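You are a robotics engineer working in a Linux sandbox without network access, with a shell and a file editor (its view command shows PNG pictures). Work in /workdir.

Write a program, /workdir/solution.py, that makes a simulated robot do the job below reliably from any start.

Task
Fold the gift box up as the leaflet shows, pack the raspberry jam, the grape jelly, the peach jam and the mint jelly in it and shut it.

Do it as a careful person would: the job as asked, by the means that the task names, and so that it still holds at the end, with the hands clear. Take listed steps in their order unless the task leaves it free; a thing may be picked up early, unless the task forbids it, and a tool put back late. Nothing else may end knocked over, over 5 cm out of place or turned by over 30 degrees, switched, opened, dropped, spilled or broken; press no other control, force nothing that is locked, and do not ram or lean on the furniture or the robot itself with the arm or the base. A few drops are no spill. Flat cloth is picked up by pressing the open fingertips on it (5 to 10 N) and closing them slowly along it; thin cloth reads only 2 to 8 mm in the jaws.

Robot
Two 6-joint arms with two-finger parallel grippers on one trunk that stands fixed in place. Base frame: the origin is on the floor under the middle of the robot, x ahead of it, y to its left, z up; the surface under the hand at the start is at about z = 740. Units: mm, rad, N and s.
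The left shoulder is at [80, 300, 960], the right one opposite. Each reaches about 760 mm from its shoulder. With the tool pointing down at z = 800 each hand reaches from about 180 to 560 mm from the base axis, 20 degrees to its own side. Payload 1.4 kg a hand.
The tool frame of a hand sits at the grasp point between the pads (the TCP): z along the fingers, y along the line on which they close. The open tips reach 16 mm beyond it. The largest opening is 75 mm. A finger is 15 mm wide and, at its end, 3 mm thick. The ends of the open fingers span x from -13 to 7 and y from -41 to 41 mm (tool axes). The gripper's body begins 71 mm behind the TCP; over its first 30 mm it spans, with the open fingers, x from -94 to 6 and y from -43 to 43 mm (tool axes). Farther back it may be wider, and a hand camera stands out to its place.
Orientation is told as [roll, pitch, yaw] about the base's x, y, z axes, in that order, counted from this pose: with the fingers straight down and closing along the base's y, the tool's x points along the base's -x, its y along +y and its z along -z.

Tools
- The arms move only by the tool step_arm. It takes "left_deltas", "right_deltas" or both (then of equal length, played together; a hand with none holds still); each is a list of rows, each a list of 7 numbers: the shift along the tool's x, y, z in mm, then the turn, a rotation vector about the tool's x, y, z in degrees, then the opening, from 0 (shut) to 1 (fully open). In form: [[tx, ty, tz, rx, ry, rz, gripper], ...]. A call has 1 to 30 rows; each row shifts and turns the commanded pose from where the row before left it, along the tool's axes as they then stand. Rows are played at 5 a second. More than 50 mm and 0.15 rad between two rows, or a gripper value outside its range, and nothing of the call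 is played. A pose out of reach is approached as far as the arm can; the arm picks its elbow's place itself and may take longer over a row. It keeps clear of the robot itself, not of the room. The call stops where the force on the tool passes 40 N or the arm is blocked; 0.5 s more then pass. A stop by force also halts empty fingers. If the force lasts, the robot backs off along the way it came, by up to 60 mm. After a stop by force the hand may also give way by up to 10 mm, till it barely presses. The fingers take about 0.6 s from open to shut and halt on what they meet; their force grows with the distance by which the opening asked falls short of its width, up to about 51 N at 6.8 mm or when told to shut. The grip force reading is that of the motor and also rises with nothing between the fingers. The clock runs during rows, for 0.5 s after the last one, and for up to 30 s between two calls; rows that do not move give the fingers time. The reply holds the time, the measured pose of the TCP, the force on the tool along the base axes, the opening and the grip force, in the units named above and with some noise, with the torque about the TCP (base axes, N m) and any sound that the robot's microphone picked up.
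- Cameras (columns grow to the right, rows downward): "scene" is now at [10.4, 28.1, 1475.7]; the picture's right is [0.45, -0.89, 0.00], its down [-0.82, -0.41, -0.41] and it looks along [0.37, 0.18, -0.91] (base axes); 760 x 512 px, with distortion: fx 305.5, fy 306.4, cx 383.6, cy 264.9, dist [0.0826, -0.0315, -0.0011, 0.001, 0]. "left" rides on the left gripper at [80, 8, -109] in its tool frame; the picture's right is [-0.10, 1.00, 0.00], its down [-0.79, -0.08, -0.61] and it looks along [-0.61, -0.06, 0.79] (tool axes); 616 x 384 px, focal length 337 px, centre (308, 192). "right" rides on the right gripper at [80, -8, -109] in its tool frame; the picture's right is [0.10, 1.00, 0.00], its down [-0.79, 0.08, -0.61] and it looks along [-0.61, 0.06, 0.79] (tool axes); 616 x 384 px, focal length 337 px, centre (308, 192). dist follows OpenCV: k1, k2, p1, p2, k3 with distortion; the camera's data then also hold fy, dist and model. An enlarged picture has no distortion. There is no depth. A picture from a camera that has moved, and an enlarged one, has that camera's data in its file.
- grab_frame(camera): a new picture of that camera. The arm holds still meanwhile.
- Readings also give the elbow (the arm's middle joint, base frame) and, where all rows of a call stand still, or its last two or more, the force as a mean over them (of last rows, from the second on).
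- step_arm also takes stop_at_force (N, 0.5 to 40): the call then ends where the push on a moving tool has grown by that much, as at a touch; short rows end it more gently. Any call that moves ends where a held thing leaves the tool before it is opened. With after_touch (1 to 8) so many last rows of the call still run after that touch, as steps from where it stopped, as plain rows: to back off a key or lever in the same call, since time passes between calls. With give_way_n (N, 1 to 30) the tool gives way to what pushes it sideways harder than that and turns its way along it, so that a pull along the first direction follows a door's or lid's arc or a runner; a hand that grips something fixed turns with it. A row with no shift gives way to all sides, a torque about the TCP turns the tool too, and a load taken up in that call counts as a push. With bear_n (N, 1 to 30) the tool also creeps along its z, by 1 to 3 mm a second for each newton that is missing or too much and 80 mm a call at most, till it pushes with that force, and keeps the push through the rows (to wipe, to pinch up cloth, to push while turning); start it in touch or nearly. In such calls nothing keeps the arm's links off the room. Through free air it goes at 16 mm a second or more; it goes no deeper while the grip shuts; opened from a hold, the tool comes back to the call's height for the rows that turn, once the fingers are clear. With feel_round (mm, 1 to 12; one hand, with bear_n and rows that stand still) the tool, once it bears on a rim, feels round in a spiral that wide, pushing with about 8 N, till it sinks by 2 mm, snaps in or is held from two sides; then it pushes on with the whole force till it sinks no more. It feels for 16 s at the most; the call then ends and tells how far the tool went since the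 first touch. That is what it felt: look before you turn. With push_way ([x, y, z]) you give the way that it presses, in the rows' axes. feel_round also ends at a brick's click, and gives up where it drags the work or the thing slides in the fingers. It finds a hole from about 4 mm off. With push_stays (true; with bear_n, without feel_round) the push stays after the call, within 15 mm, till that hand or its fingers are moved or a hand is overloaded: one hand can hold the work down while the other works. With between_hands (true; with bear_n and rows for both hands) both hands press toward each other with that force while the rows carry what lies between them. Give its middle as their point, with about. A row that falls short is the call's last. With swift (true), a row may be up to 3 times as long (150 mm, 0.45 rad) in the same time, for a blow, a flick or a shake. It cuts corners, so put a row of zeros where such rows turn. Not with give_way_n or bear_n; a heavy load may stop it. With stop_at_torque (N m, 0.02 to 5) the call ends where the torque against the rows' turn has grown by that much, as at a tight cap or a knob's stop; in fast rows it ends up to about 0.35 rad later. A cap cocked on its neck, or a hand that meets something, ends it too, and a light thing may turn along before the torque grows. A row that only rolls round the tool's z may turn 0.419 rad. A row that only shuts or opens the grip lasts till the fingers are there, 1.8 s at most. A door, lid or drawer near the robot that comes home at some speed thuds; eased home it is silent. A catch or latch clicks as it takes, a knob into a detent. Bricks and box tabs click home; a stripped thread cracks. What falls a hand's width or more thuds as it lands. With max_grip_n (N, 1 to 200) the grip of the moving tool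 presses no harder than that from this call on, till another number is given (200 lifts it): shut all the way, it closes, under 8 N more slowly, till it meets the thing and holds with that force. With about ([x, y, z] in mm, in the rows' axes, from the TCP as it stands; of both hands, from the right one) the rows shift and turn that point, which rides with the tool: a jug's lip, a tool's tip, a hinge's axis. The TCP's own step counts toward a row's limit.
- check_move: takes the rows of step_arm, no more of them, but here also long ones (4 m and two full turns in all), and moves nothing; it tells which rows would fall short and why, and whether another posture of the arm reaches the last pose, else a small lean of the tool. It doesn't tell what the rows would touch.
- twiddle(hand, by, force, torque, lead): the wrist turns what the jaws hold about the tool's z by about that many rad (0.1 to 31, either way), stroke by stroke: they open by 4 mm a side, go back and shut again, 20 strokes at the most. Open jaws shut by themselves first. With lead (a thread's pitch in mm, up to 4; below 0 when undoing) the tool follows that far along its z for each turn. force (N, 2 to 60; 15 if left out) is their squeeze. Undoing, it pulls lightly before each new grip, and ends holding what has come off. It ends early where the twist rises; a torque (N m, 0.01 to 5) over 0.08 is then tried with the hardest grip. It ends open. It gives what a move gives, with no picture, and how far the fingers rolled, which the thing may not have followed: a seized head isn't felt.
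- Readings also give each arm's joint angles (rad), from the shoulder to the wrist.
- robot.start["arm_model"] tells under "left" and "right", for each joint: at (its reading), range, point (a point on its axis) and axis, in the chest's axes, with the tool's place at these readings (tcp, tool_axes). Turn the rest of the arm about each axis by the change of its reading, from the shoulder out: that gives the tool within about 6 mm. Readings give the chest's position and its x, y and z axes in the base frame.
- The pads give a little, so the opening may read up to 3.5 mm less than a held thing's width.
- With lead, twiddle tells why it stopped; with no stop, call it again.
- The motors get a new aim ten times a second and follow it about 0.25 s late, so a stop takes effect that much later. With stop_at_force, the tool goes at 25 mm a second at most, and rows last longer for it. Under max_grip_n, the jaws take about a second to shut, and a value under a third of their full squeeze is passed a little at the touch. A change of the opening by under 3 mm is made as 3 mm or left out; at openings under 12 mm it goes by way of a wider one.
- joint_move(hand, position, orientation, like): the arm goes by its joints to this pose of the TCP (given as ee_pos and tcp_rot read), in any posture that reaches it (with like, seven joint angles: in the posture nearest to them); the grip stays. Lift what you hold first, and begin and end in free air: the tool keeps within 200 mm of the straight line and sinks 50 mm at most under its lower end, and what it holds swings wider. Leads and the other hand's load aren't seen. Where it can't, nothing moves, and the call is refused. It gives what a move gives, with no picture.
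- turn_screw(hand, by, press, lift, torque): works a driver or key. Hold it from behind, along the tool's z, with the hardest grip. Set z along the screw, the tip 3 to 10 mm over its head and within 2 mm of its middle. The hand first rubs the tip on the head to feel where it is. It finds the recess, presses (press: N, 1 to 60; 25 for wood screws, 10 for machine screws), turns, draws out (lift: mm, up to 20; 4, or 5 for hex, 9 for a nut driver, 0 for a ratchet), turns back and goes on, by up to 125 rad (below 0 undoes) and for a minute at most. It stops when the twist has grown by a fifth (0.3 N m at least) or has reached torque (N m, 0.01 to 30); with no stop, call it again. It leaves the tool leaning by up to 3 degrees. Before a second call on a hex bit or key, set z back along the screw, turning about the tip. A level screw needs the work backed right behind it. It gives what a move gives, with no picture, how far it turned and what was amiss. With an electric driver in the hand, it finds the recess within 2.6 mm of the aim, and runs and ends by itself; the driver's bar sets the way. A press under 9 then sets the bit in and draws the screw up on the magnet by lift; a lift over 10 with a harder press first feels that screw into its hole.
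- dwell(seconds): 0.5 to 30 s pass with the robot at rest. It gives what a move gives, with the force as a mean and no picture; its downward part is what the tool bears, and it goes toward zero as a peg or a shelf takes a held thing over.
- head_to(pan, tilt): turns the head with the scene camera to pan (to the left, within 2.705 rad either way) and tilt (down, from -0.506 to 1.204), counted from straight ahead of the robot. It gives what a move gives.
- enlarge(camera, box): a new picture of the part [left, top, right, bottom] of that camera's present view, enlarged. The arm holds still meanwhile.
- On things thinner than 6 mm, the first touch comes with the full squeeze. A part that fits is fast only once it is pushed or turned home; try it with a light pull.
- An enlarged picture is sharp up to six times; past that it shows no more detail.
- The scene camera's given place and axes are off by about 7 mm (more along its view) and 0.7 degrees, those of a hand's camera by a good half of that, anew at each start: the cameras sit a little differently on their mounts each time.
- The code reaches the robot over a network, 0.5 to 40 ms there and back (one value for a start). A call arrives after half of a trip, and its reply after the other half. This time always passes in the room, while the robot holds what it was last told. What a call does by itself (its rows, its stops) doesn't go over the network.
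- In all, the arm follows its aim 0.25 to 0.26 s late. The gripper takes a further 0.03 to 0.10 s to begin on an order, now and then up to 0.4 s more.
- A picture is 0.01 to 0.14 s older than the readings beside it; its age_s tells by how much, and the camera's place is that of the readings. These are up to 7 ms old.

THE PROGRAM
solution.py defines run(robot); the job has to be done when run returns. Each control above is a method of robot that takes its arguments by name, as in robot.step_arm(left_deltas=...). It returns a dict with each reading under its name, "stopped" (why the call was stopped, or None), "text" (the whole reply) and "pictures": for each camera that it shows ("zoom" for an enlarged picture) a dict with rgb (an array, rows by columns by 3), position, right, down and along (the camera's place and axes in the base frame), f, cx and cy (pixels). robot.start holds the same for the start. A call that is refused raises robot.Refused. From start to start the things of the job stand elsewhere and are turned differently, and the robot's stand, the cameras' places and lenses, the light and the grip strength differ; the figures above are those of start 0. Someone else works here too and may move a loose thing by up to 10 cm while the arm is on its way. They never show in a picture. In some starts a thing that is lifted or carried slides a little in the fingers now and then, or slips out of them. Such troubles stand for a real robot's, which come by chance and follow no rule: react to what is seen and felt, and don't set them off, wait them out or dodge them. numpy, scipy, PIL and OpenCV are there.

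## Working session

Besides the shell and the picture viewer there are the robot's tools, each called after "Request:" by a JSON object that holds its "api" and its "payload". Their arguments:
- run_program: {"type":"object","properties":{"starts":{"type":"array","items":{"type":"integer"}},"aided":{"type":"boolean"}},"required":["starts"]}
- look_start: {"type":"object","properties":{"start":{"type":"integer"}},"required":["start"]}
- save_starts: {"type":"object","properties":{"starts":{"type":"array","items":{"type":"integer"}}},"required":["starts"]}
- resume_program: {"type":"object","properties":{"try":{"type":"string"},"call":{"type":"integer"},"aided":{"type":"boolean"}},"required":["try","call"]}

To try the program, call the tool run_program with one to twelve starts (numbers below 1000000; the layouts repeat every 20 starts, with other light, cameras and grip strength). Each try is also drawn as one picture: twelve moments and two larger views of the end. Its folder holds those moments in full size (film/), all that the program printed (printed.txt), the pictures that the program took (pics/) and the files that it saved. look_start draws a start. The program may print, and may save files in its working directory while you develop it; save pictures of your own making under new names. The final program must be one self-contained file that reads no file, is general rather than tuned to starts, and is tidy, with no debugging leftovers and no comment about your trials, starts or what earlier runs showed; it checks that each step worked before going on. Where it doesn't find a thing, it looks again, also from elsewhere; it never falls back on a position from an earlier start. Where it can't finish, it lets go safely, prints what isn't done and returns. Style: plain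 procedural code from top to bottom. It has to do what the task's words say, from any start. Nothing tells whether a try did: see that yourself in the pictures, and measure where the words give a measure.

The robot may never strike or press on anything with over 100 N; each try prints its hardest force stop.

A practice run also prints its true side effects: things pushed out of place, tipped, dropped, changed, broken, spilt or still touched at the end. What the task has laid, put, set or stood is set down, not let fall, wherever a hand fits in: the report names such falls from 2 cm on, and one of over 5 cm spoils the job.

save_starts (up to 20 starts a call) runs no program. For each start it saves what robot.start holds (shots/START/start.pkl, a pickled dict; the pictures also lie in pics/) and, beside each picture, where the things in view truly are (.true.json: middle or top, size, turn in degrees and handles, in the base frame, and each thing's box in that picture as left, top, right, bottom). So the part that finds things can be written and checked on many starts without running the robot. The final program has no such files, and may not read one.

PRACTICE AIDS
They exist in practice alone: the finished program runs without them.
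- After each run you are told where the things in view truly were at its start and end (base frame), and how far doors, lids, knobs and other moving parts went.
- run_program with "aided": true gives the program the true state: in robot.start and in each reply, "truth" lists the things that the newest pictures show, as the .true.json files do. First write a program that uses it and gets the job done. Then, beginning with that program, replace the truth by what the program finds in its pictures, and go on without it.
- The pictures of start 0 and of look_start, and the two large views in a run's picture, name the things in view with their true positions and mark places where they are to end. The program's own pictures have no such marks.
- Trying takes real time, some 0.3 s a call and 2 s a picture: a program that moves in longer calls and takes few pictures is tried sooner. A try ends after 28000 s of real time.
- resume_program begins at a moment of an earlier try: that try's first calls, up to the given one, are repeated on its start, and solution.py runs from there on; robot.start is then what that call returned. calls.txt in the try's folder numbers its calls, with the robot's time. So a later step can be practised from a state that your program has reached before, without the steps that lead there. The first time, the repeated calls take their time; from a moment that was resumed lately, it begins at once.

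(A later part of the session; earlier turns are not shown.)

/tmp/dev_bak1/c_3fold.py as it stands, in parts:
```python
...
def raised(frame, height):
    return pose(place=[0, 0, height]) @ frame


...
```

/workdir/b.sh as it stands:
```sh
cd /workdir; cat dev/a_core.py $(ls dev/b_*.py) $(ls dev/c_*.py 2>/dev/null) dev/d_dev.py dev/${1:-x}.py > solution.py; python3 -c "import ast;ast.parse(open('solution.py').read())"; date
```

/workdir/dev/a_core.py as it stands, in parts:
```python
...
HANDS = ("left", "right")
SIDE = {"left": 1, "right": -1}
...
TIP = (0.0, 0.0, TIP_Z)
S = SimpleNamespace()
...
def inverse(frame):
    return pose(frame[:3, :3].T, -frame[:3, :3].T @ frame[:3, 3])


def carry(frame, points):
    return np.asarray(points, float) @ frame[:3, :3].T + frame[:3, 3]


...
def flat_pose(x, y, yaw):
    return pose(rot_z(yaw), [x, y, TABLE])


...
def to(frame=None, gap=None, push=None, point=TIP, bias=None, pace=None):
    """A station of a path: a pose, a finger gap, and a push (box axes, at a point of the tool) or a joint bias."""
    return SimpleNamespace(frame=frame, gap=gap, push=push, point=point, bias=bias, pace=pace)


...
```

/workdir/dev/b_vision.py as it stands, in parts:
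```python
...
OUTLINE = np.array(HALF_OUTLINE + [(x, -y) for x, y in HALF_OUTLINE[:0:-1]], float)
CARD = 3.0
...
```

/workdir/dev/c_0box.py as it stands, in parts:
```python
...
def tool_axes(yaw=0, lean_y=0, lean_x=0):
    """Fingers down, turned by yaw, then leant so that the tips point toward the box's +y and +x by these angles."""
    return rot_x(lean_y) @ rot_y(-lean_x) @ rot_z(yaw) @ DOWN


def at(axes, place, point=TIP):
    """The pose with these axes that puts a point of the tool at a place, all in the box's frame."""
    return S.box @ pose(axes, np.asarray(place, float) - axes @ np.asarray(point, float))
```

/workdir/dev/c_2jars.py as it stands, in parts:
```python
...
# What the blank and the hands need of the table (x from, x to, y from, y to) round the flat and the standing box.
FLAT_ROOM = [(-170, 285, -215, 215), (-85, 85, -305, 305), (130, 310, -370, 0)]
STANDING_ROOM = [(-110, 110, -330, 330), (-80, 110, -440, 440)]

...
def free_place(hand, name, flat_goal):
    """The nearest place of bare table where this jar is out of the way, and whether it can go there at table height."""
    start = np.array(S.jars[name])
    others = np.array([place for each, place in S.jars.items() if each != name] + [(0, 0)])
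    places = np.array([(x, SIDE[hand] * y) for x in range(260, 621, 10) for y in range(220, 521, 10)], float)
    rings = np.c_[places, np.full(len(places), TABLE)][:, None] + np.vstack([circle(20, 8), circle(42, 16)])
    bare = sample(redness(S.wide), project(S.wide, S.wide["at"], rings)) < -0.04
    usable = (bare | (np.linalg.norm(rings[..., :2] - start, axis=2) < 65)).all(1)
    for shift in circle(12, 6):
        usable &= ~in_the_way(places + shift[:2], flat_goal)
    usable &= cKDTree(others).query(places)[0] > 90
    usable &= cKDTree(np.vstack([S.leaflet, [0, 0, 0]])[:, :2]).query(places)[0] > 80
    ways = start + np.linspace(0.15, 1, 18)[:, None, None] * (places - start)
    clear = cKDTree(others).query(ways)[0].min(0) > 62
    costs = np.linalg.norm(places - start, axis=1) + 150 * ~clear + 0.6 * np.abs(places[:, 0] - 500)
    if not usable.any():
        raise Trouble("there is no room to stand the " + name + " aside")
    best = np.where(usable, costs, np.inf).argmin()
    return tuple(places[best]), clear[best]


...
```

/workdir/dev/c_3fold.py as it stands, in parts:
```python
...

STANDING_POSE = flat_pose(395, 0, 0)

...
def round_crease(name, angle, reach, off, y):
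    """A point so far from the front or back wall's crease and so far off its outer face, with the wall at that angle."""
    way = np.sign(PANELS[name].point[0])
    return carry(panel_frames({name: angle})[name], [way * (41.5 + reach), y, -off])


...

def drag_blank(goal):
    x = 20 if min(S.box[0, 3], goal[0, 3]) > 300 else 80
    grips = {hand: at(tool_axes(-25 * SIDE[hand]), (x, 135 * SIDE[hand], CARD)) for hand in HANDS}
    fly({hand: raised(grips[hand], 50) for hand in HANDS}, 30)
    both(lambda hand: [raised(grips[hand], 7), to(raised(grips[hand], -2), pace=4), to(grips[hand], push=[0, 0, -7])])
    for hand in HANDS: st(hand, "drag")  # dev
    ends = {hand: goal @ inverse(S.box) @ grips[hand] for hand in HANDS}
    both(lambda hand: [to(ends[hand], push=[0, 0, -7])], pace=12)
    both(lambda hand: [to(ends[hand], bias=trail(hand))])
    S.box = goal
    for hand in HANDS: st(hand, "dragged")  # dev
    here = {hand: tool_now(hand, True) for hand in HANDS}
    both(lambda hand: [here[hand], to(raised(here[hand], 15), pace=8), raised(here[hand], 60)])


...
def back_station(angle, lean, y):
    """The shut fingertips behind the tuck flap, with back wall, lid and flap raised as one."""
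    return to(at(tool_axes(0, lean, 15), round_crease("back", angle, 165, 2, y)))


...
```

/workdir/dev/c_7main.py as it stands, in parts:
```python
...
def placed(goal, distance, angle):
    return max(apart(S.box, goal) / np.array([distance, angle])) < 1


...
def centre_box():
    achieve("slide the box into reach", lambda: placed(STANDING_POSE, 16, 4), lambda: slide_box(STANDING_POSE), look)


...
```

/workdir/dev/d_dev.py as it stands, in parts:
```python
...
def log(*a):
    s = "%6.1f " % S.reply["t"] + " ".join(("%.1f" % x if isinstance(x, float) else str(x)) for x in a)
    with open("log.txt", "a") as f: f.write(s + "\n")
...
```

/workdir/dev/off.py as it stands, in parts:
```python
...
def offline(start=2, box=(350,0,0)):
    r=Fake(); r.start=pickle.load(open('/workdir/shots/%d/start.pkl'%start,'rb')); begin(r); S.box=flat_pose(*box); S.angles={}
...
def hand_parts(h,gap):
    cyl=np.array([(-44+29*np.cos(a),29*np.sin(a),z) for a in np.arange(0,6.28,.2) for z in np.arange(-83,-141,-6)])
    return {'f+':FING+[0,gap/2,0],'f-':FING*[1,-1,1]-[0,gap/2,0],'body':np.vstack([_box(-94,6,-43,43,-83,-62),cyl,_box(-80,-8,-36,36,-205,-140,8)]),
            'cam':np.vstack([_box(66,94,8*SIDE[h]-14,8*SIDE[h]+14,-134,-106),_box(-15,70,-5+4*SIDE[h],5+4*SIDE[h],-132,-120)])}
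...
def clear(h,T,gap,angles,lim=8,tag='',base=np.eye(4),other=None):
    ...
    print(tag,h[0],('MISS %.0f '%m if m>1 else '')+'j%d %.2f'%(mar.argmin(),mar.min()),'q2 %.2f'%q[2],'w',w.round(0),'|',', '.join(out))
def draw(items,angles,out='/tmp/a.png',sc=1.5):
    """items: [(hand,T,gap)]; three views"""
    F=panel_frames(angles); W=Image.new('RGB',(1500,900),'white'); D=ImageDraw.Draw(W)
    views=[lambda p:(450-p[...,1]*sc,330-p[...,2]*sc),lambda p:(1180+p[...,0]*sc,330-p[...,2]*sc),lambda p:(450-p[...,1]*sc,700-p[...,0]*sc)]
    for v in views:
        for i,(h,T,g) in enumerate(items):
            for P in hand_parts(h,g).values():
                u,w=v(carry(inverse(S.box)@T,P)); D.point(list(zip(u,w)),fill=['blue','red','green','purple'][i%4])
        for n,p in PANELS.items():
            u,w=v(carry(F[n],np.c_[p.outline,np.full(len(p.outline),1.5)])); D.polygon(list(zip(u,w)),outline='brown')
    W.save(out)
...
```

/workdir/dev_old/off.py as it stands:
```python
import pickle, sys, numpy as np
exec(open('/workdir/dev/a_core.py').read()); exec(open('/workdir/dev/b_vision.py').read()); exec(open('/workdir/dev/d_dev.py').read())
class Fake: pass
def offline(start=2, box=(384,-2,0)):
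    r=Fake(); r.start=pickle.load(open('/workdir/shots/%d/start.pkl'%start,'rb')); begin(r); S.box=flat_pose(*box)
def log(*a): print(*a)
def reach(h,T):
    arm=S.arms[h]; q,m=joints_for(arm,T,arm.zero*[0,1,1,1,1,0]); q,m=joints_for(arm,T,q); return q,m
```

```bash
    for hand in HANDS[::-1]:
        centre_box()
        achieve("turn the " + hand + " ears in", lambda: not open_ears(hand), lambda: fold_ears(hand),
                lambda: look(hand + " front ear", hand + " back ear"))


def roll_sides():
    for hand in HANDS[::-1]:
        centre_box()
        parts = [hand + " outer", hand + " top", hand + " inner"]
        achieve("roll the " + hand + " side wall", lambda: all(within(part, 76, 104) for part in parts),
                lambda: roll_side(hand), lambda: look(*parts))
    centre_box()
    achieve("set the back wall upright", lambda: within("back", 85, 95), lock_back_wall, lambda: look("back"))


def pack_jars():
    def check():
        look()
        see_packed()
        find_jars()

    def pack(name):
        if name not in S.jars:
            raise Trouble("the " + name + " isn't to be seen")
        pack_jar(name)

    find_jars()
    for name in FLAVOURS:
        centre_box()
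        achieve("pack the " + name, lambda: name in S.packed, lambda: pack(name), check, 4)


def bend_flaps():
    for hand in HANDS:
        centre_box()
        achieve("bend the " + hand + " wing", lambda: within(hand + " wing", 82, 110), lambda: fold_wing(hand),
                lambda: look(hand + " wing"))
    centre_box()
    achieve("bend the tuck flap", lambda: within("tuck", 40, 110), fold_tuck, lambda: look("tuck"))


def shut_box():
    centre_box()
    achieve("shut the lid", lambda: within("lid", 85, 100), shut_lid, lambda: look("lid", "tuck"))


STEPS = [("find the box and the jars", survey), ("make room to work", make_room), ("raise the front and back walls", raise_walls),
         ("turn the ears in", turn_ears_in), ("roll the side walls over", roll_sides), ("pack the jars", pack_jars),
         ("bend the lid's flaps", bend_flaps), ("shut the lid", shut_box)]


def work_through(steps):
    for index, (_, step) in enumerate(steps):
        try:
            step()
        except (Trouble, S.robot.Refused) as reason:
            let_go()
            print("Stopped:", reason)
            print("Not done:", "; ".join(name for name, _ in steps[index:]))
            return
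    print("The box is folded, packed and shut.")
E
python3 - <<'E'
p='/workdir/dev/d_dev.py'; s=open(p).read()
s=s.replace('''    s = [l for l in S.heard.replace("t: ", "\\nt: ").split("\\n") if not l.startswith(("t:", "left_", "right_", "chest", "head", "left joints", "right joints", "stops so"))]
    S.heard = ""
    return " | ".join(x[:150] for x in s if x.strip())''','''    s = [l for l in S.reply["text"].split("\\n") if not l.startswith(("t:", "left_", "right_", "chest", "head", "left joints", "right joints", "stop"))]
    return " | ".join(x[:80] for x in s if x.strip())''')
s=s.replace(''' ang(), (S.reply["stopped"] or "")[:80], heard())''',''' ang(), heard())''')
s+='''
def box_picture():
    return scene_picture(carry(S.box, [[x, y, z] for x in (-125, 265 if S.angles.get("back", 0) < 50 else 130) for y in (-280, 280) for z in (0, 200 * (S.angles.get("back", 0) > 50))]))
LOOKS = [0]
def truth_look(*names):
    park(*HANDS); guess = (S.box, dict(S.angles)); picture = box_picture(); T = {}; A = {}
    def take():
        for x in S.reply["truth"]: T[x["name"]] = x
        A.update(truth_angles())
    take()
    for c in ((0, 120), (0, -120), (-40, 0), (60, 0)):
        scene_picture(carry(S.box, [[c[0] + x, c[1] + y, z] for x in (-40, 40) for y in (-50, 50) for z in (0, 70 + 120 * (c[0] > 0))])); take()
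    S.angles.update(A); b = T["gift box"]; yaws = [(b["yaw"] + 180) % 180 - 90]
    for n in ("gift box front wall", "gift box back wall"):
        if n in T: yaws.append(np.degrees(np.arctan(-T[n]["axis"][0] / T[n]["axis"][1])))
    S.box = flat_pose(b["centre"][0], b["centre"][1], np.mean(yaws)) 
    if not hasattr(S, "offset"): S.offset = np.eye(4)
    S.box = S.offset @ S.box
    pickle.dump(dict(picture=picture, guess=guess, names=names, box=S.box, angles=dict(S.angles), seen=A), open("look%02d_%d.pkl" % (LOOKS[0], S.robot.n), "wb")); LOOKS[0] += 1
    log("LOOK", S.box[:2, 3], yaw_of(S.box), b["tilt"], " ".join("%s=%.0f" % (abbr(k), v) for k, v in sorted(A.items()) if abs(v) > 1.5), "missing", [n for n in names if n not in A])
def take_offset():
    snap("", (40, 40), (0, 0)); b = [x for x in S.reply["truth"] if x["name"] == "gift box"][0]
    S.offset = S.box @ inverse(flat_pose(b["centre"][0], b["centre"][1], (b["yaw"] + 180) % 180 - 90)); log("offset", S.offset[:2, 3], yaw_of(S.offset))
'''
open(p,'w').write(s)
E
cat > dev/x.py <<'E'
look = truth_look
def run(robot):
    begin(Counted(robot))
    work_through(STEPS[:2] + [("offset", take_offset)] + STEPS[2:])
E
cat > dev/dry.py <<'E'
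"""dry run with a stand-in robot that follows exactly"""
import sys
exec(open('/workdir/dev/off.py').read())
start=int(sys.argv[1]); QUIET=len(sys.argv)>2
START=pickle.load(open('/workdir/shots/%d/start.pkl'%start,'rb'))
TR={x['name']:x for x in json.load(open('/workdir/shots/%d/pics/000_scene.true.json'%start))['things']}
POSES=[]; STAGE=['']
class Dry:
    Refused=KeyError; start=START; n=0
    def __init__(s): s.r=dict(START); s.r['text']='click'; s.r['stopped']=None
    def step_arm(s,**k):
        n=0
        for h in HANDS:
            if h+'_deltas' not in k: continue
            arm=S.arms[h]; n=len(k[h+'_deltas']); T=arm.sent; q=arm.joints
            s.r[h+'_ee_pos']=T[:3,3]; s.r[h+'_tcp_rot']=Rotation.from_matrix(T[:3,:3]@DOWN).as_euler('xyz')
            j=np.zeros(7); j[JOINTS]=q; s.r[h+'_joint angles']=j; s.r[h+'_force']=np.zeros(3); s.r[h+'_wrist_torque']=np.zeros(3)
            s.r[h+'_finger_gap']=arm.gap if k.get('max_grip_n') not in (12,25) else {12:68,25:41}[k['max_grip_n']]
            if arm.load: s.r[h+'_finger_gap']=41
        s.r['t']+=0.5+0.2*n; s.n+=1; return dict(s.r)
    def dwell(s,seconds): s.r['t']+=seconds; return dict(s.r)
    def head_to(s,**k): return dict(s.r)
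_rt=row_toward; WORST={}
def row_toward(hand,frame,gap,bias):
    r=_rt(hand,frame,gap,bias); q=S.arms[hand].joints; e=ease(hand,q); POSES.append((STAGE[0],hand,frame,gap,q,S.box))
    m,rad=arm_balls(hand,frame,gap,q); room=(cKDTree(np.vstack([S.leaflet,[0,0,0]])).query(m)[0]-rad).min()
    w=WORST.setdefault(STAGE[0],[9,999,999]); w[0]=min(w[0],e); w[1]=min(w[1],room); w[2]=min(w[2],(m[:-8,0]-rad[:-8]).min())
    return r
def log(*a):
    if a[0]=='=====': STAGE[0]=a[1]
    if a[0] in ('MISS','tight way','TROUBLE','aside','FOLLOW ENDED'): print('  ',STAGE[0],*[np.round(x,1) if isinstance(x,(float,np.ndarray)) else x for x in a])
def nothing(*a,**k): pass
st=snap=save_state=look=find_blank=nothing
def calibrate(v): pass
def find_jars(): pass
def sight_jar(h,n): return np.zeros(2)
def see_packed(): S.packed=[n for n in FLAVOURS if n not in S.jars]
_fp=free_place
def survey():
    park(*HANDS); b=TR['gift box']; S.box=flat_pose(*b['centre'][:2],(b['yaw']+180)%180-90)
    p=dict(START['pictures']['scene']); p['at']=told_pose(p); S.leaflet=spot_leaflet(p)
    p['rgb']=np.zeros_like(p['rgb'])+np.uint8([60,100,60]); S.wide=p
    S.jars={n:tuple(TR[n]['centre'][:2]) if n in TR else (560,350) for n in FLAVOURS}
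begin(Dry()); STEPS[0]=('s',survey); t=time.time(); work_through(STEPS)
print('start',start,'sim',S.reply['t'],'calls',S.robot.n,'cpu %.0f'%(time.time()-t))
print('; '.join('%s %.2f/%.0f/%.0f'%(k,*v) for k,v in WORST.items() if v[0]<0.08 or v[1]<15 or v[2]<110))
pickle.dump(POSES,open('/tmp/poses%d.pkl'%start,'wb'))
E
sh b.sh; python3 dev/dry.py 2
```

```text
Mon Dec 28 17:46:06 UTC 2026
   stand the jars aside aside m 593,-352 560,-390 True
   stand the jars aside aside p 460,-335 500,-460 True
   stand the jars aside aside r 479,220 520,230 True
The box is folded, packed and shut.
start 2 sim 494.69999999999914 calls 335 cpu 7
raise the back wall -0.06/-2/127; turn the right ears in -0.03/85/127; turn the left ears in -0.10/177/126; roll the right side wall -0.02/159/127; roll the left side wall -0.11/262/127; bend the tuck flap -0.04/258/127
```

```bash
cd /workdir; for s in 14 11 16 13 12 19 5; do python3 dev/dry.py $s 2>&1 | cut -c1-420; done; cat > /tmp/foot.py <<'E'
exec(open('/workdir/dev/off.py').read())
offline(2)
P=pickle.load(open('/tmp/poses2.pkl','rb'))
im=np.full((700,2400,3),255,np.uint8)
W={}
for stage,h,T,gap,q,B in P:
    lim=S.arms[h].limits; m=np.r_[np.minimum(q-lim[:,0],lim[:,1]-q),2.5-q[2]]
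    if m.min()<0.05: 
        k=(stage,h,int(m.argmin())); 
        if m.min()<W.get(k,(9,))[0]: W[k]=(m.min(),carry(inverse(B)@T,TIP).round())
    if 'jar' in stage or 'pack' in stage or 'blank' in stage: continue
    pts=carry(inverse(B)@T,np.vstack(list(hand_parts(h,gap).values())))
    pts=pts[pts[:,2]<56]; col=0 if ('raise' in stage) else 1200
    im[np.clip(400-pts[:,0],0,699).astype(int),np.clip(col+600-pts[:,1],0,2399).astype(int)]=(255,0,0) if h=='left' else (0,0,255)
for k,v in W.items(): print(k,'%.2f'%v[0],v[1])
for col,Z in ((0,FLAT_ROOM),(1200,STANDING_ROOM)):
    cv2.polylines(im,[np.int32(np.c_[col+600-OUTLINE[:,1],400-OUTLINE[:,0]])],True,(150,90,0),2)
    for x0,x1,y0,y1 in Z: cv2.rectangle(im,(col+600-y0,400-x0),(col+600-y1,400-x1),(0,160,0),2)
    for y in range(-500,501,100): cv2.putText(im,str(y),(col+580-y,690),0,.7,(0,0,0),2)
    for x in range(-200,301,100): cv2.putText(im,str(x),(col+20,405-x),0,.7,(0,0,0),2)
Image.fromarray(im).resize((1600,467)).save('/tmp/a.png')
E
python3 /tmp/foot.py
```

```text
   stand the jars aside aside g 468,369 520,370 True
   stand the jars aside aside r 377,286 520,270 True
   stand the jars aside aside m 375,-251 520,-390 True
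   pack the peach jam MISS right 10.3 [0.4 0.1 2.4 1.  2.2 2. ]
   pack the peach jam MISS right 7.9 [0.4 0.1 2.4 1.  2.2 2. ]
   pack the peach jam MISS right 5.5 [0.4 0.1 2.4 0.9 2.2 2. ]
The box is folded, packed and shut.
start 14 sim 521.9999999999994 calls 346 cpu 7
raise the front wall 0.02/137/127; raise the back wall -0.38/36/73; turn the right ears in -0.02/67/127; turn the left ears in -0.02/64/127; roll the right side wall -0.01/132/127; roll the left side wall -0.01/152/127; pack the peach jam 0.00/166/127; bend the left wing 0.07/83/127; bend the right wing 0.07/108/127; bend the tuck flap -0.04/184/127
   stand the jars aside aside m 447,-240 500,-460 True
   stand the jars aside aside r 389,228 520,340 True
The box is folded, packed and shut.
start 11 sim 507.89999999999924 calls 339 cpu 6
raise the front wall 0.04/157/127; raise the back wall -0.36/9/80; turn the right ears in -0.02/29/127; turn the left ears in -0.02/80/127; roll the right side wall -0.01/77/127; roll the left side wall -0.02/168/127; pack the peach jam -0.00/174/127; bend the left wing 0.07/120/127; bend the right wing 0.07/77/127; bend the tuck flap -0.04/185/127
   stand the jars aside aside r 615,406 620,360 True
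   stand the jars aside aside m 434,-214 520,-390 True
   stand the jars aside aside p 518,-124 620,-390 True
   slide the blank into reach tight way right 1987.2 14
   slide the blank into reach MISS right 21.4 [0.7 1.3 0.4 1.5 1.6 0.6]
   slide the blank into reach MISS right 74.4 [0.7 1.6 0.3 1.5 1.6 0.7]
   slide the blank into reach TROUBLE the right arm can't reach there
   slide the blank into reach tight way right 1610.2 14
   slide the blank into reach MISS right 21.4 [0.7 1.3 0.4 1.5 1.6 0.6]
   slide the blank into reach MISS right 55.5 [0.7 1.6 0.3 1.5 1.6 0.7]
   slide the blank into reach TROUBLE the right arm can't reach there
   slide the blank into reach tight way right 1610.2 14
   slide the blank into reach MISS right 21.4 [0.7 1.3 0.4 1.5 1.6 0.6]
   slide the blank into reach MISS right 55.5 [0.7 1.6 0.3 1.5 1.6 0.7]
   slide the blank into reach TROUBLE the right arm can't reach there
Stopped: couldn't slide the blank into reach
Not done: make room to work; raise the front and back walls; turn the ears in; roll the side walls over; pack the jars; bend the lid's flaps; shut the lid
start 16 sim 42.400000000000006 calls 24 cpu 7
slide the blank into reach 0.02/897/141
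   stand the jars aside aside p 558,-246 520,-390 True
   stand the jars aside aside g 375,348 520,380 True
   stand the jars aside aside m 532,-163 620,-390 True
The box is folded, packed and shut.
start 13 sim 512.5999999999992 calls 342 cpu 8
raise the back wall -0.10/101/127; turn the right ears in -0.08/224/127; turn the left ears in -0.08/207/127; roll the right side wall -0.08/318/127; roll the left side wall -0.08/271/127; bend the tuck flap -0.07/338/127
   stand the jars aside aside r 262,463 260,500 True
   stand the jars aside aside g 626,254 550,400 True
   stand the jars aside aside p 593,-242 520,-390 True
   stand the jars aside aside m 486,-149 610,-400 True
   slide the blank into reach tight way right 5748.0 15
   slide the blank into reach MISS right 15.0 [0.7 1.1 0.7 1.5 1.5 0.2]
   slide the blank into reach MISS right 156.1 [0.8 1.4 0.3 1.5 1.5 0.2]
   slide the blank into reach TROUBLE the right arm can't reach there
   slide the blank into reach tight way right 5747.7 15
   slide the blank into reach MISS right 15.0 [0.7 1.1 0.7 1.5 1.5 0.2]
   slide the blank into reach MISS right 156.1 [0.8 1.4 0.3 1.5 1.5 0.2]
   slide the blank into reach TROUBLE the right arm can't reach there
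   slide the blank into reach tight way right 5747.7 15
   slide the blank into reach MISS right 15.0 [0.7 1.1 0.7 1.5 1.5 0.2]
   slide the blank into reach MISS right 156.1 [0.8 1.4 0.3 1.5 1.5 0.2]
   slide the blank into reach TROUBLE the right arm can't reach there
Stopped: couldn't slide the blank into reach
Not done: make room to work; raise the front and back walls; turn the ears in; roll the side walls over; pack the jars; bend the lid's flaps; shut the lid
start 12 sim 51.900000000000006 calls 31 cpu 9
slide the blank into reach 0.02/232/142
   stand the jars aside aside m 626,-343 590,-390 True
   stand the jars aside aside p 596,-252 480,-460 True
   stand the jars aside aside r 428,333 520,330 True
The box is folded, packed and shut.
start 19 sim 507.09999999999917 calls 341 cpu 8
raise the back wall -0.10/68/127; turn the right ears in -0.08/169/127; turn the left ears in -0.08/202/127; roll the right side wall -0.08/229/127; roll the left side wall -0.08/289/127; bend the tuck flap -0.07/314/127
   stand the jars aside aside m 463,-201 520,-390 True
The box is folded, packed and shut.
start 5 sim 494.29999999999916 calls 331 cpu 6
raise the front wall 0.06/143/127; raise the back wall -0.32/64/93; turn the right ears in -0.02/116/127; turn the left ears in -0.02/45/127; roll the right side wall -0.02/209/127; roll the left side wall -0.02/86/127; pack the peach jam 0.05/200/127; bend the left wing 0.07/88/127; bend the right wing 0.07/151/127; bend the tuck flap -0.04/219/127Traceback (most recent call last):
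  File "/tmp/foot.py", line 12, in <module>
    pts=carry(inverse(B)@T,np.vstack(list(hand_parts(h,gap).values())))
              ~~~~~~~^^^
  File "<string>", line 70, in inverse
TypeError: 'NoneType' object is not subscriptable
```

View /tmp/a.png

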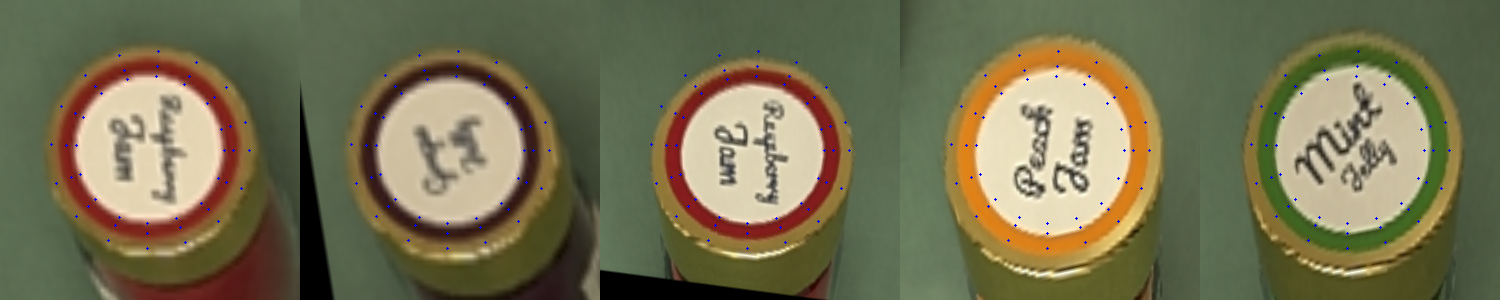

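```bash
cd /workdir; sed -i 's/^    lim=S.arms\[h\].limits;/    if B is None: continue\n    lim=S.arms[h].limits;/; s#poses2.pkl#poses%s.pkl#; s#pkl.,.rb.))$#pkl'"'"'%sys.argv[1],'"'"'rb'"'"'))#' /tmp/foot.py; python3 /tmp/foot.py 11;echo; python3 /tmp/foot.py 13
```

```text
('raise the front wall', 'left', 6) 0.04 [-73. 206.  96.]
('raise the front wall', 'right', 6) 0.04 [ -73. -206.   96.]
('raise the back wall', 'right', 6) -0.36 [-86. -45. 106.]
('turn the right ears in', 'right', 6) -0.02 [  19. -124.   29.]
('turn the left ears in', 'left', 6) -0.02 [ 19. 124.  29.]
('roll the right side wall', 'right', 6) -0.01 [  -0. -143.   94.]
('roll the left side wall', 'left', 6) -0.02 [ -0. 143.  94.]
('pack the peach jam', 'right', 6) -0.00 [-117. -367.   27.]
('bend the tuck flap', 'left', 6) -0.04 [-35. -26. 168.]

('raise the back wall', 'right', 6) -0.10 [-86. -45. 106.]
('turn the right ears in', 'right', 6) -0.08 [  19. -124.   29.]
('turn the left ears in', 'left', 6) -0.08 [ 19. 124.  29.]
('roll the right side wall', 'right', 6) -0.08 [  -0. -143.   94.]
('roll the left side wall', 'left', 6) -0.08 [ -0. 143.  94.]
('bend the tuck flap', 'left', 6) -0.07 [-35. -26. 168.]
```

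View /tmp/a.png

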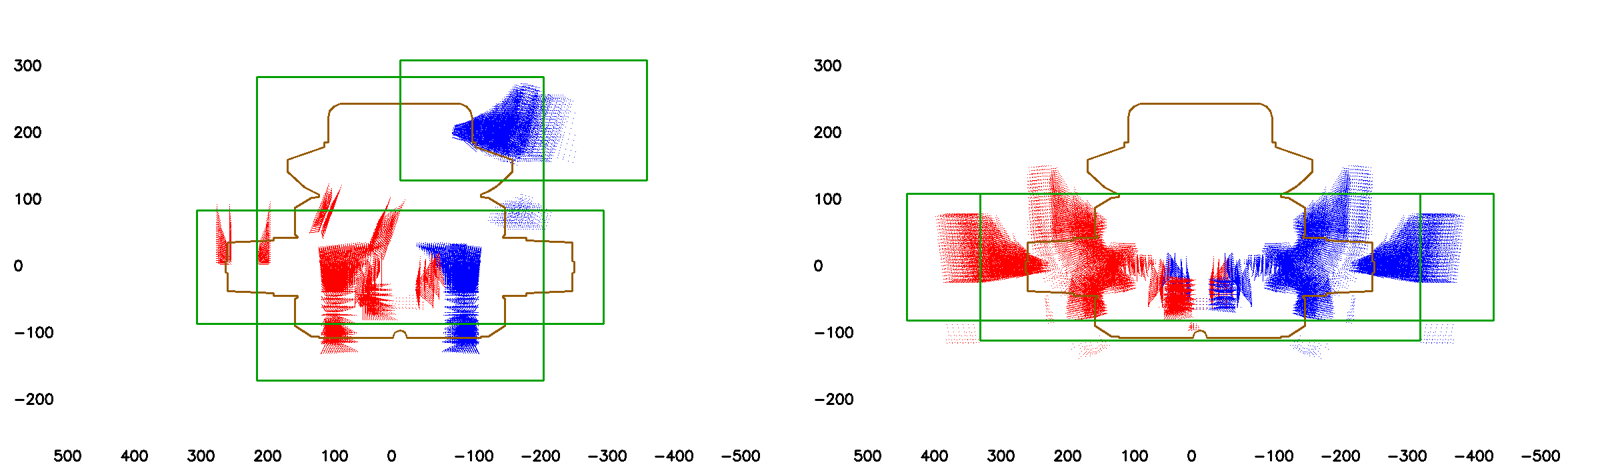

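```bash
cd /workdir; python3 - <<'E'
p='dev/c_2jars.py'; s=open(p).read()
s=s.replace('''FLAT_ROOM = [(-170, 285, -215, 215), (-85, 85, -305, 305), (130, 310, -370, 0)]
STANDING_ROOM = [(-110, 110, -330, 330), (-80, 110, -440, 440)]''','''FLAT_ROOM = [(-170, 285, -215, 215), (-85, 135, -305, 320), (125, 315, -305, 0)]
STANDING_ROOM = [(-200, 188, -300, 300), (-200, 116, -435, 435)]''')
s=s.replace("for x in range(260, 621, 10)","for x in range(300, 621, 10)")
open(p,'w').write(s)
p='dev/c_3fold.py'; s=open(p).read()
s=s.replace("STANDING_POSE = flat_pose(395, 0, 0)","STANDING_POSE = flat_pose(400, 0, 0)")
s=s.replace('''    x = 20 if min(S.box[0, 3], goal[0, 3]) > 300 else 80
    grips = {hand: at(tool_axes(-25 * SIDE[hand]), (x, 135 * SIDE[hand], CARD)) for hand in HANDS}
''','''    def drag_grip(hand):
        side = SIDE[hand]
        grips = [at(tool_axes(-25 * side), (x, y * side, CARD)) for x, y in ((20, 140), (75, 125), (-5, 175), (-5, 232))]
        return max(grips, key=lambda grip: min(0.25, *(reach(hand, raised(move @ grip, height))[1] for height in (0, 55)
                                                       for move in (np.eye(4), goal @ inverse(S.box)))))

    grips = {hand: drag_grip(hand) for hand in HANDS}
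''')
s=s.replace('''def drag_blank(goal):
''','''def drag_blank(goal):
    """Press the blank with the fingertips of both hands and slide it."""
''')
s=s.replace('''    return to(at(tool_axes(0, lean, 15), round_crease("back", angle, 165, 2, y)))''','''    lean_x, length = np.interp(angle, [75, 130], [15, -15]), np.interp(angle, [100, 135], [165, 135])
    return to(at(tool_axes(0, lean, lean_x), round_crease("back", angle, length, 2, y)))''')
open(p,'w').write(s)
p='dev/c_7main.py'; s=open(p).read()
s=s.replace("placed(STANDING_POSE, 16, 4)","placed(STANDING_POSE, 13, 4)"); open(p,'w').write(s)
E
for s in 14 11 16 12 2; do python3 dev/dry.py $s 2>&1 | cut -c1-320; done; python3 /tmp/foot.py 11; cat > /tmp/t.py <<'E'
exec(open('/workdir/dev/off.py').read())
offline(2,(330,0,0))
for st_ in ((74, 75, -70), (90, 62, -60), (105, 52, -50),(120, 50, -45), (132, 50, -45), (142, 50, -45)):
    clear('right',back_station(*st_).frame,0,dict(front=80,back=st_[0]),10,st_,other=('left',at(tool_axes(),(10,234,3)),40))
E
python3 /tmp/t.py
```

```text
   stand the jars aside aside g 468,369 530,370 True
   stand the jars aside aside p 262,-307 370,-450 True
   stand the jars aside aside r 377,286 480,450 True
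   stand the jars aside aside m 375,-251 530,-380 True
The box is folded, packed and shut.
start 14 sim 533.1000000000003 calls 355 cpu 6
stand the jars aside 0.07/46/127; raise the front wall 0.02/137/127; turn the right ears in 0.00/63/127; turn the left ears in 0.00/60/127; roll the right side wall 0.01/128/127; roll the left side wall 0.01/147/127; bend the left wing 0.07/79/127; bend the right wing 0.06/104/127; bend the tuck flap -0.03/180/127
   stand the jars aside aside p 276,-370 340,-450 True
   stand the jars aside aside g 523,241 530,320 True
   stand the jars aside aside m 447,-240 500,-450 True
   stand the jars aside aside r 389,228 500,450 True
The box is folded, packed and shut.
start 11 sim 533.5000000000001 calls 355 cpu 7
raise the front wall 0.04/157/127; raise the back wall 0.16/9/127; turn the right ears in 0.00/24/127; turn the left ears in 0.00/76/127; roll the right side wall 0.01/73/127; roll the left side wall 0.01/164/127; bend the left wing 0.06/116/127; bend the right wing 0.06/73/127; bend the tuck flap -0.03/181/127
   stand the jars aside aside r 615,406 620,360 True
   stand the jars aside aside m 434,-214 530,-320 True
   stand the jars aside aside p 518,-124 620,-330 True
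The box is folded, packed and shut.
start 16 sim 523.9999999999997 calls 346 cpu 8
turn the right ears in 0.00/802/127; turn the left ears in 0.00/802/127; roll the right side wall 0.01/824/127; roll the left side wall 0.01/828/127; bend the left wing 0.06/941/127; bend the right wing 0.06/941/127; bend the tuck flap -0.03/890/127
   stand the jars aside aside r 262,463 300,520 True
   stand the jars aside aside g 626,254 550,400 True
   stand the jars aside aside p 593,-242 530,-320 True
   stand the jars aside aside m 486,-149 620,-330 True
The box is folded, packed and shut.
start 12 sim 531.3000000000002 calls 353 cpu 9
turn the right ears in 0.00/194/127; turn the left ears in 0.00/134/127; roll the right side wall 0.01/253/127; roll the left side wall 0.01/200/127; bend the left wing 0.07/177/127; bend the right wing 0.06/201/127; bend the tuck flap -0.03/263/127
   stand the jars aside aside p 460,-335 500,-450 True
   stand the jars aside aside r 479,220 530,350 True
The box is folded, packed and shut.
start 2 sim 496.49999999999915 calls 333 cpu 6
raise the back wall 0.30/-2/127; turn the right ears in 0.00/81/127; turn the left ears in 0.00/154/127; roll the right side wall 0.01/155/127; roll the left side wall 0.01/235/127; bend the left wing 0.07/188/127; bend the right wing 0.07/130/127; bend the tuck flap -0.03/246/127
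('raise the front wall', 'left', 6) 0.04 [-73. 206.  96.]
('raise the front wall', 'right', 6) 0.04 [ -73. -206.   96.]
('turn the right ears in', 'right', 6) 0.00 [  19. -124.   29.]
('turn the left ears in', 'left', 6) 0.00 [ 19. 124.  29.]
('roll the right side wall', 'right', 6) 0.01 [  -0. -143.   94.]
('roll the left side wall', 'left', 6) 0.01 [ -0. 143.  94.]
('bend the tuck flap', 'left', 6) -0.03 [-35. -26. 168.]
(74, 75, -70) r j4 0.44 q2 2.23 w [ 356. -259.  991.] | f+/tuck -1@z0, f-/tuck -1@z0, hands 259
(90, 62, -60) r j4 0.55 q2 2.13 w [ 358. -233. 1059.] | f+/tuck -1@z-18, f-/tuck -1@z-18, hands 256
(105, 52, -50) r j4 0.68 q2 2.05 w [ 358. -201. 1082.] | f+/tuck -1@z8, f-/tuck -1@z-2, hands 246
(120, 50, -45) r j4 0.66 q2 2.05 w [ 362. -182. 1058.] | f+/lid 4@z16, f+/tuck -1@z16, f-/lid 3@z16, f-/tuck -1@z10, hands 237
(132, 50, -45) r j4 0.63 q2 2.04 w [ 368. -173. 1029.] | f+/lid -1@z16, f+/tuck 1@z16, f-/lid -1@z16, f-/tuck 1@z12, hands 238
(142, 50, -45) r j4 0.63 q2 2.13 w [ 352. -173. 1010.] | f+/lid -1@z16, f+/tuck 3@z16, f-/lid -1@z14, f-/tuck 4@z14, hands 241
```

```bash
cd /workdir; sh b.sh; cat > k.sh <<'E'
# key lines of the newest N runs
cd /workdir; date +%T
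for d in $(ls -d runs/* | tail -${1:-1}); do echo "## $d $(tail -n 2 $d/printed.txt | cut -c1-160 | tr '\n' '|')"; grep -E "${2:-=====|LOOK|TROUBLE|STOP|ENDED|clicked|packed|tight|MISS}" $d/log.txt | grep -v "left the tool" | cut -c1-${3:-150} | sed 's/  */ /g'; done
E
```

```text
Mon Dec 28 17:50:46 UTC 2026
```

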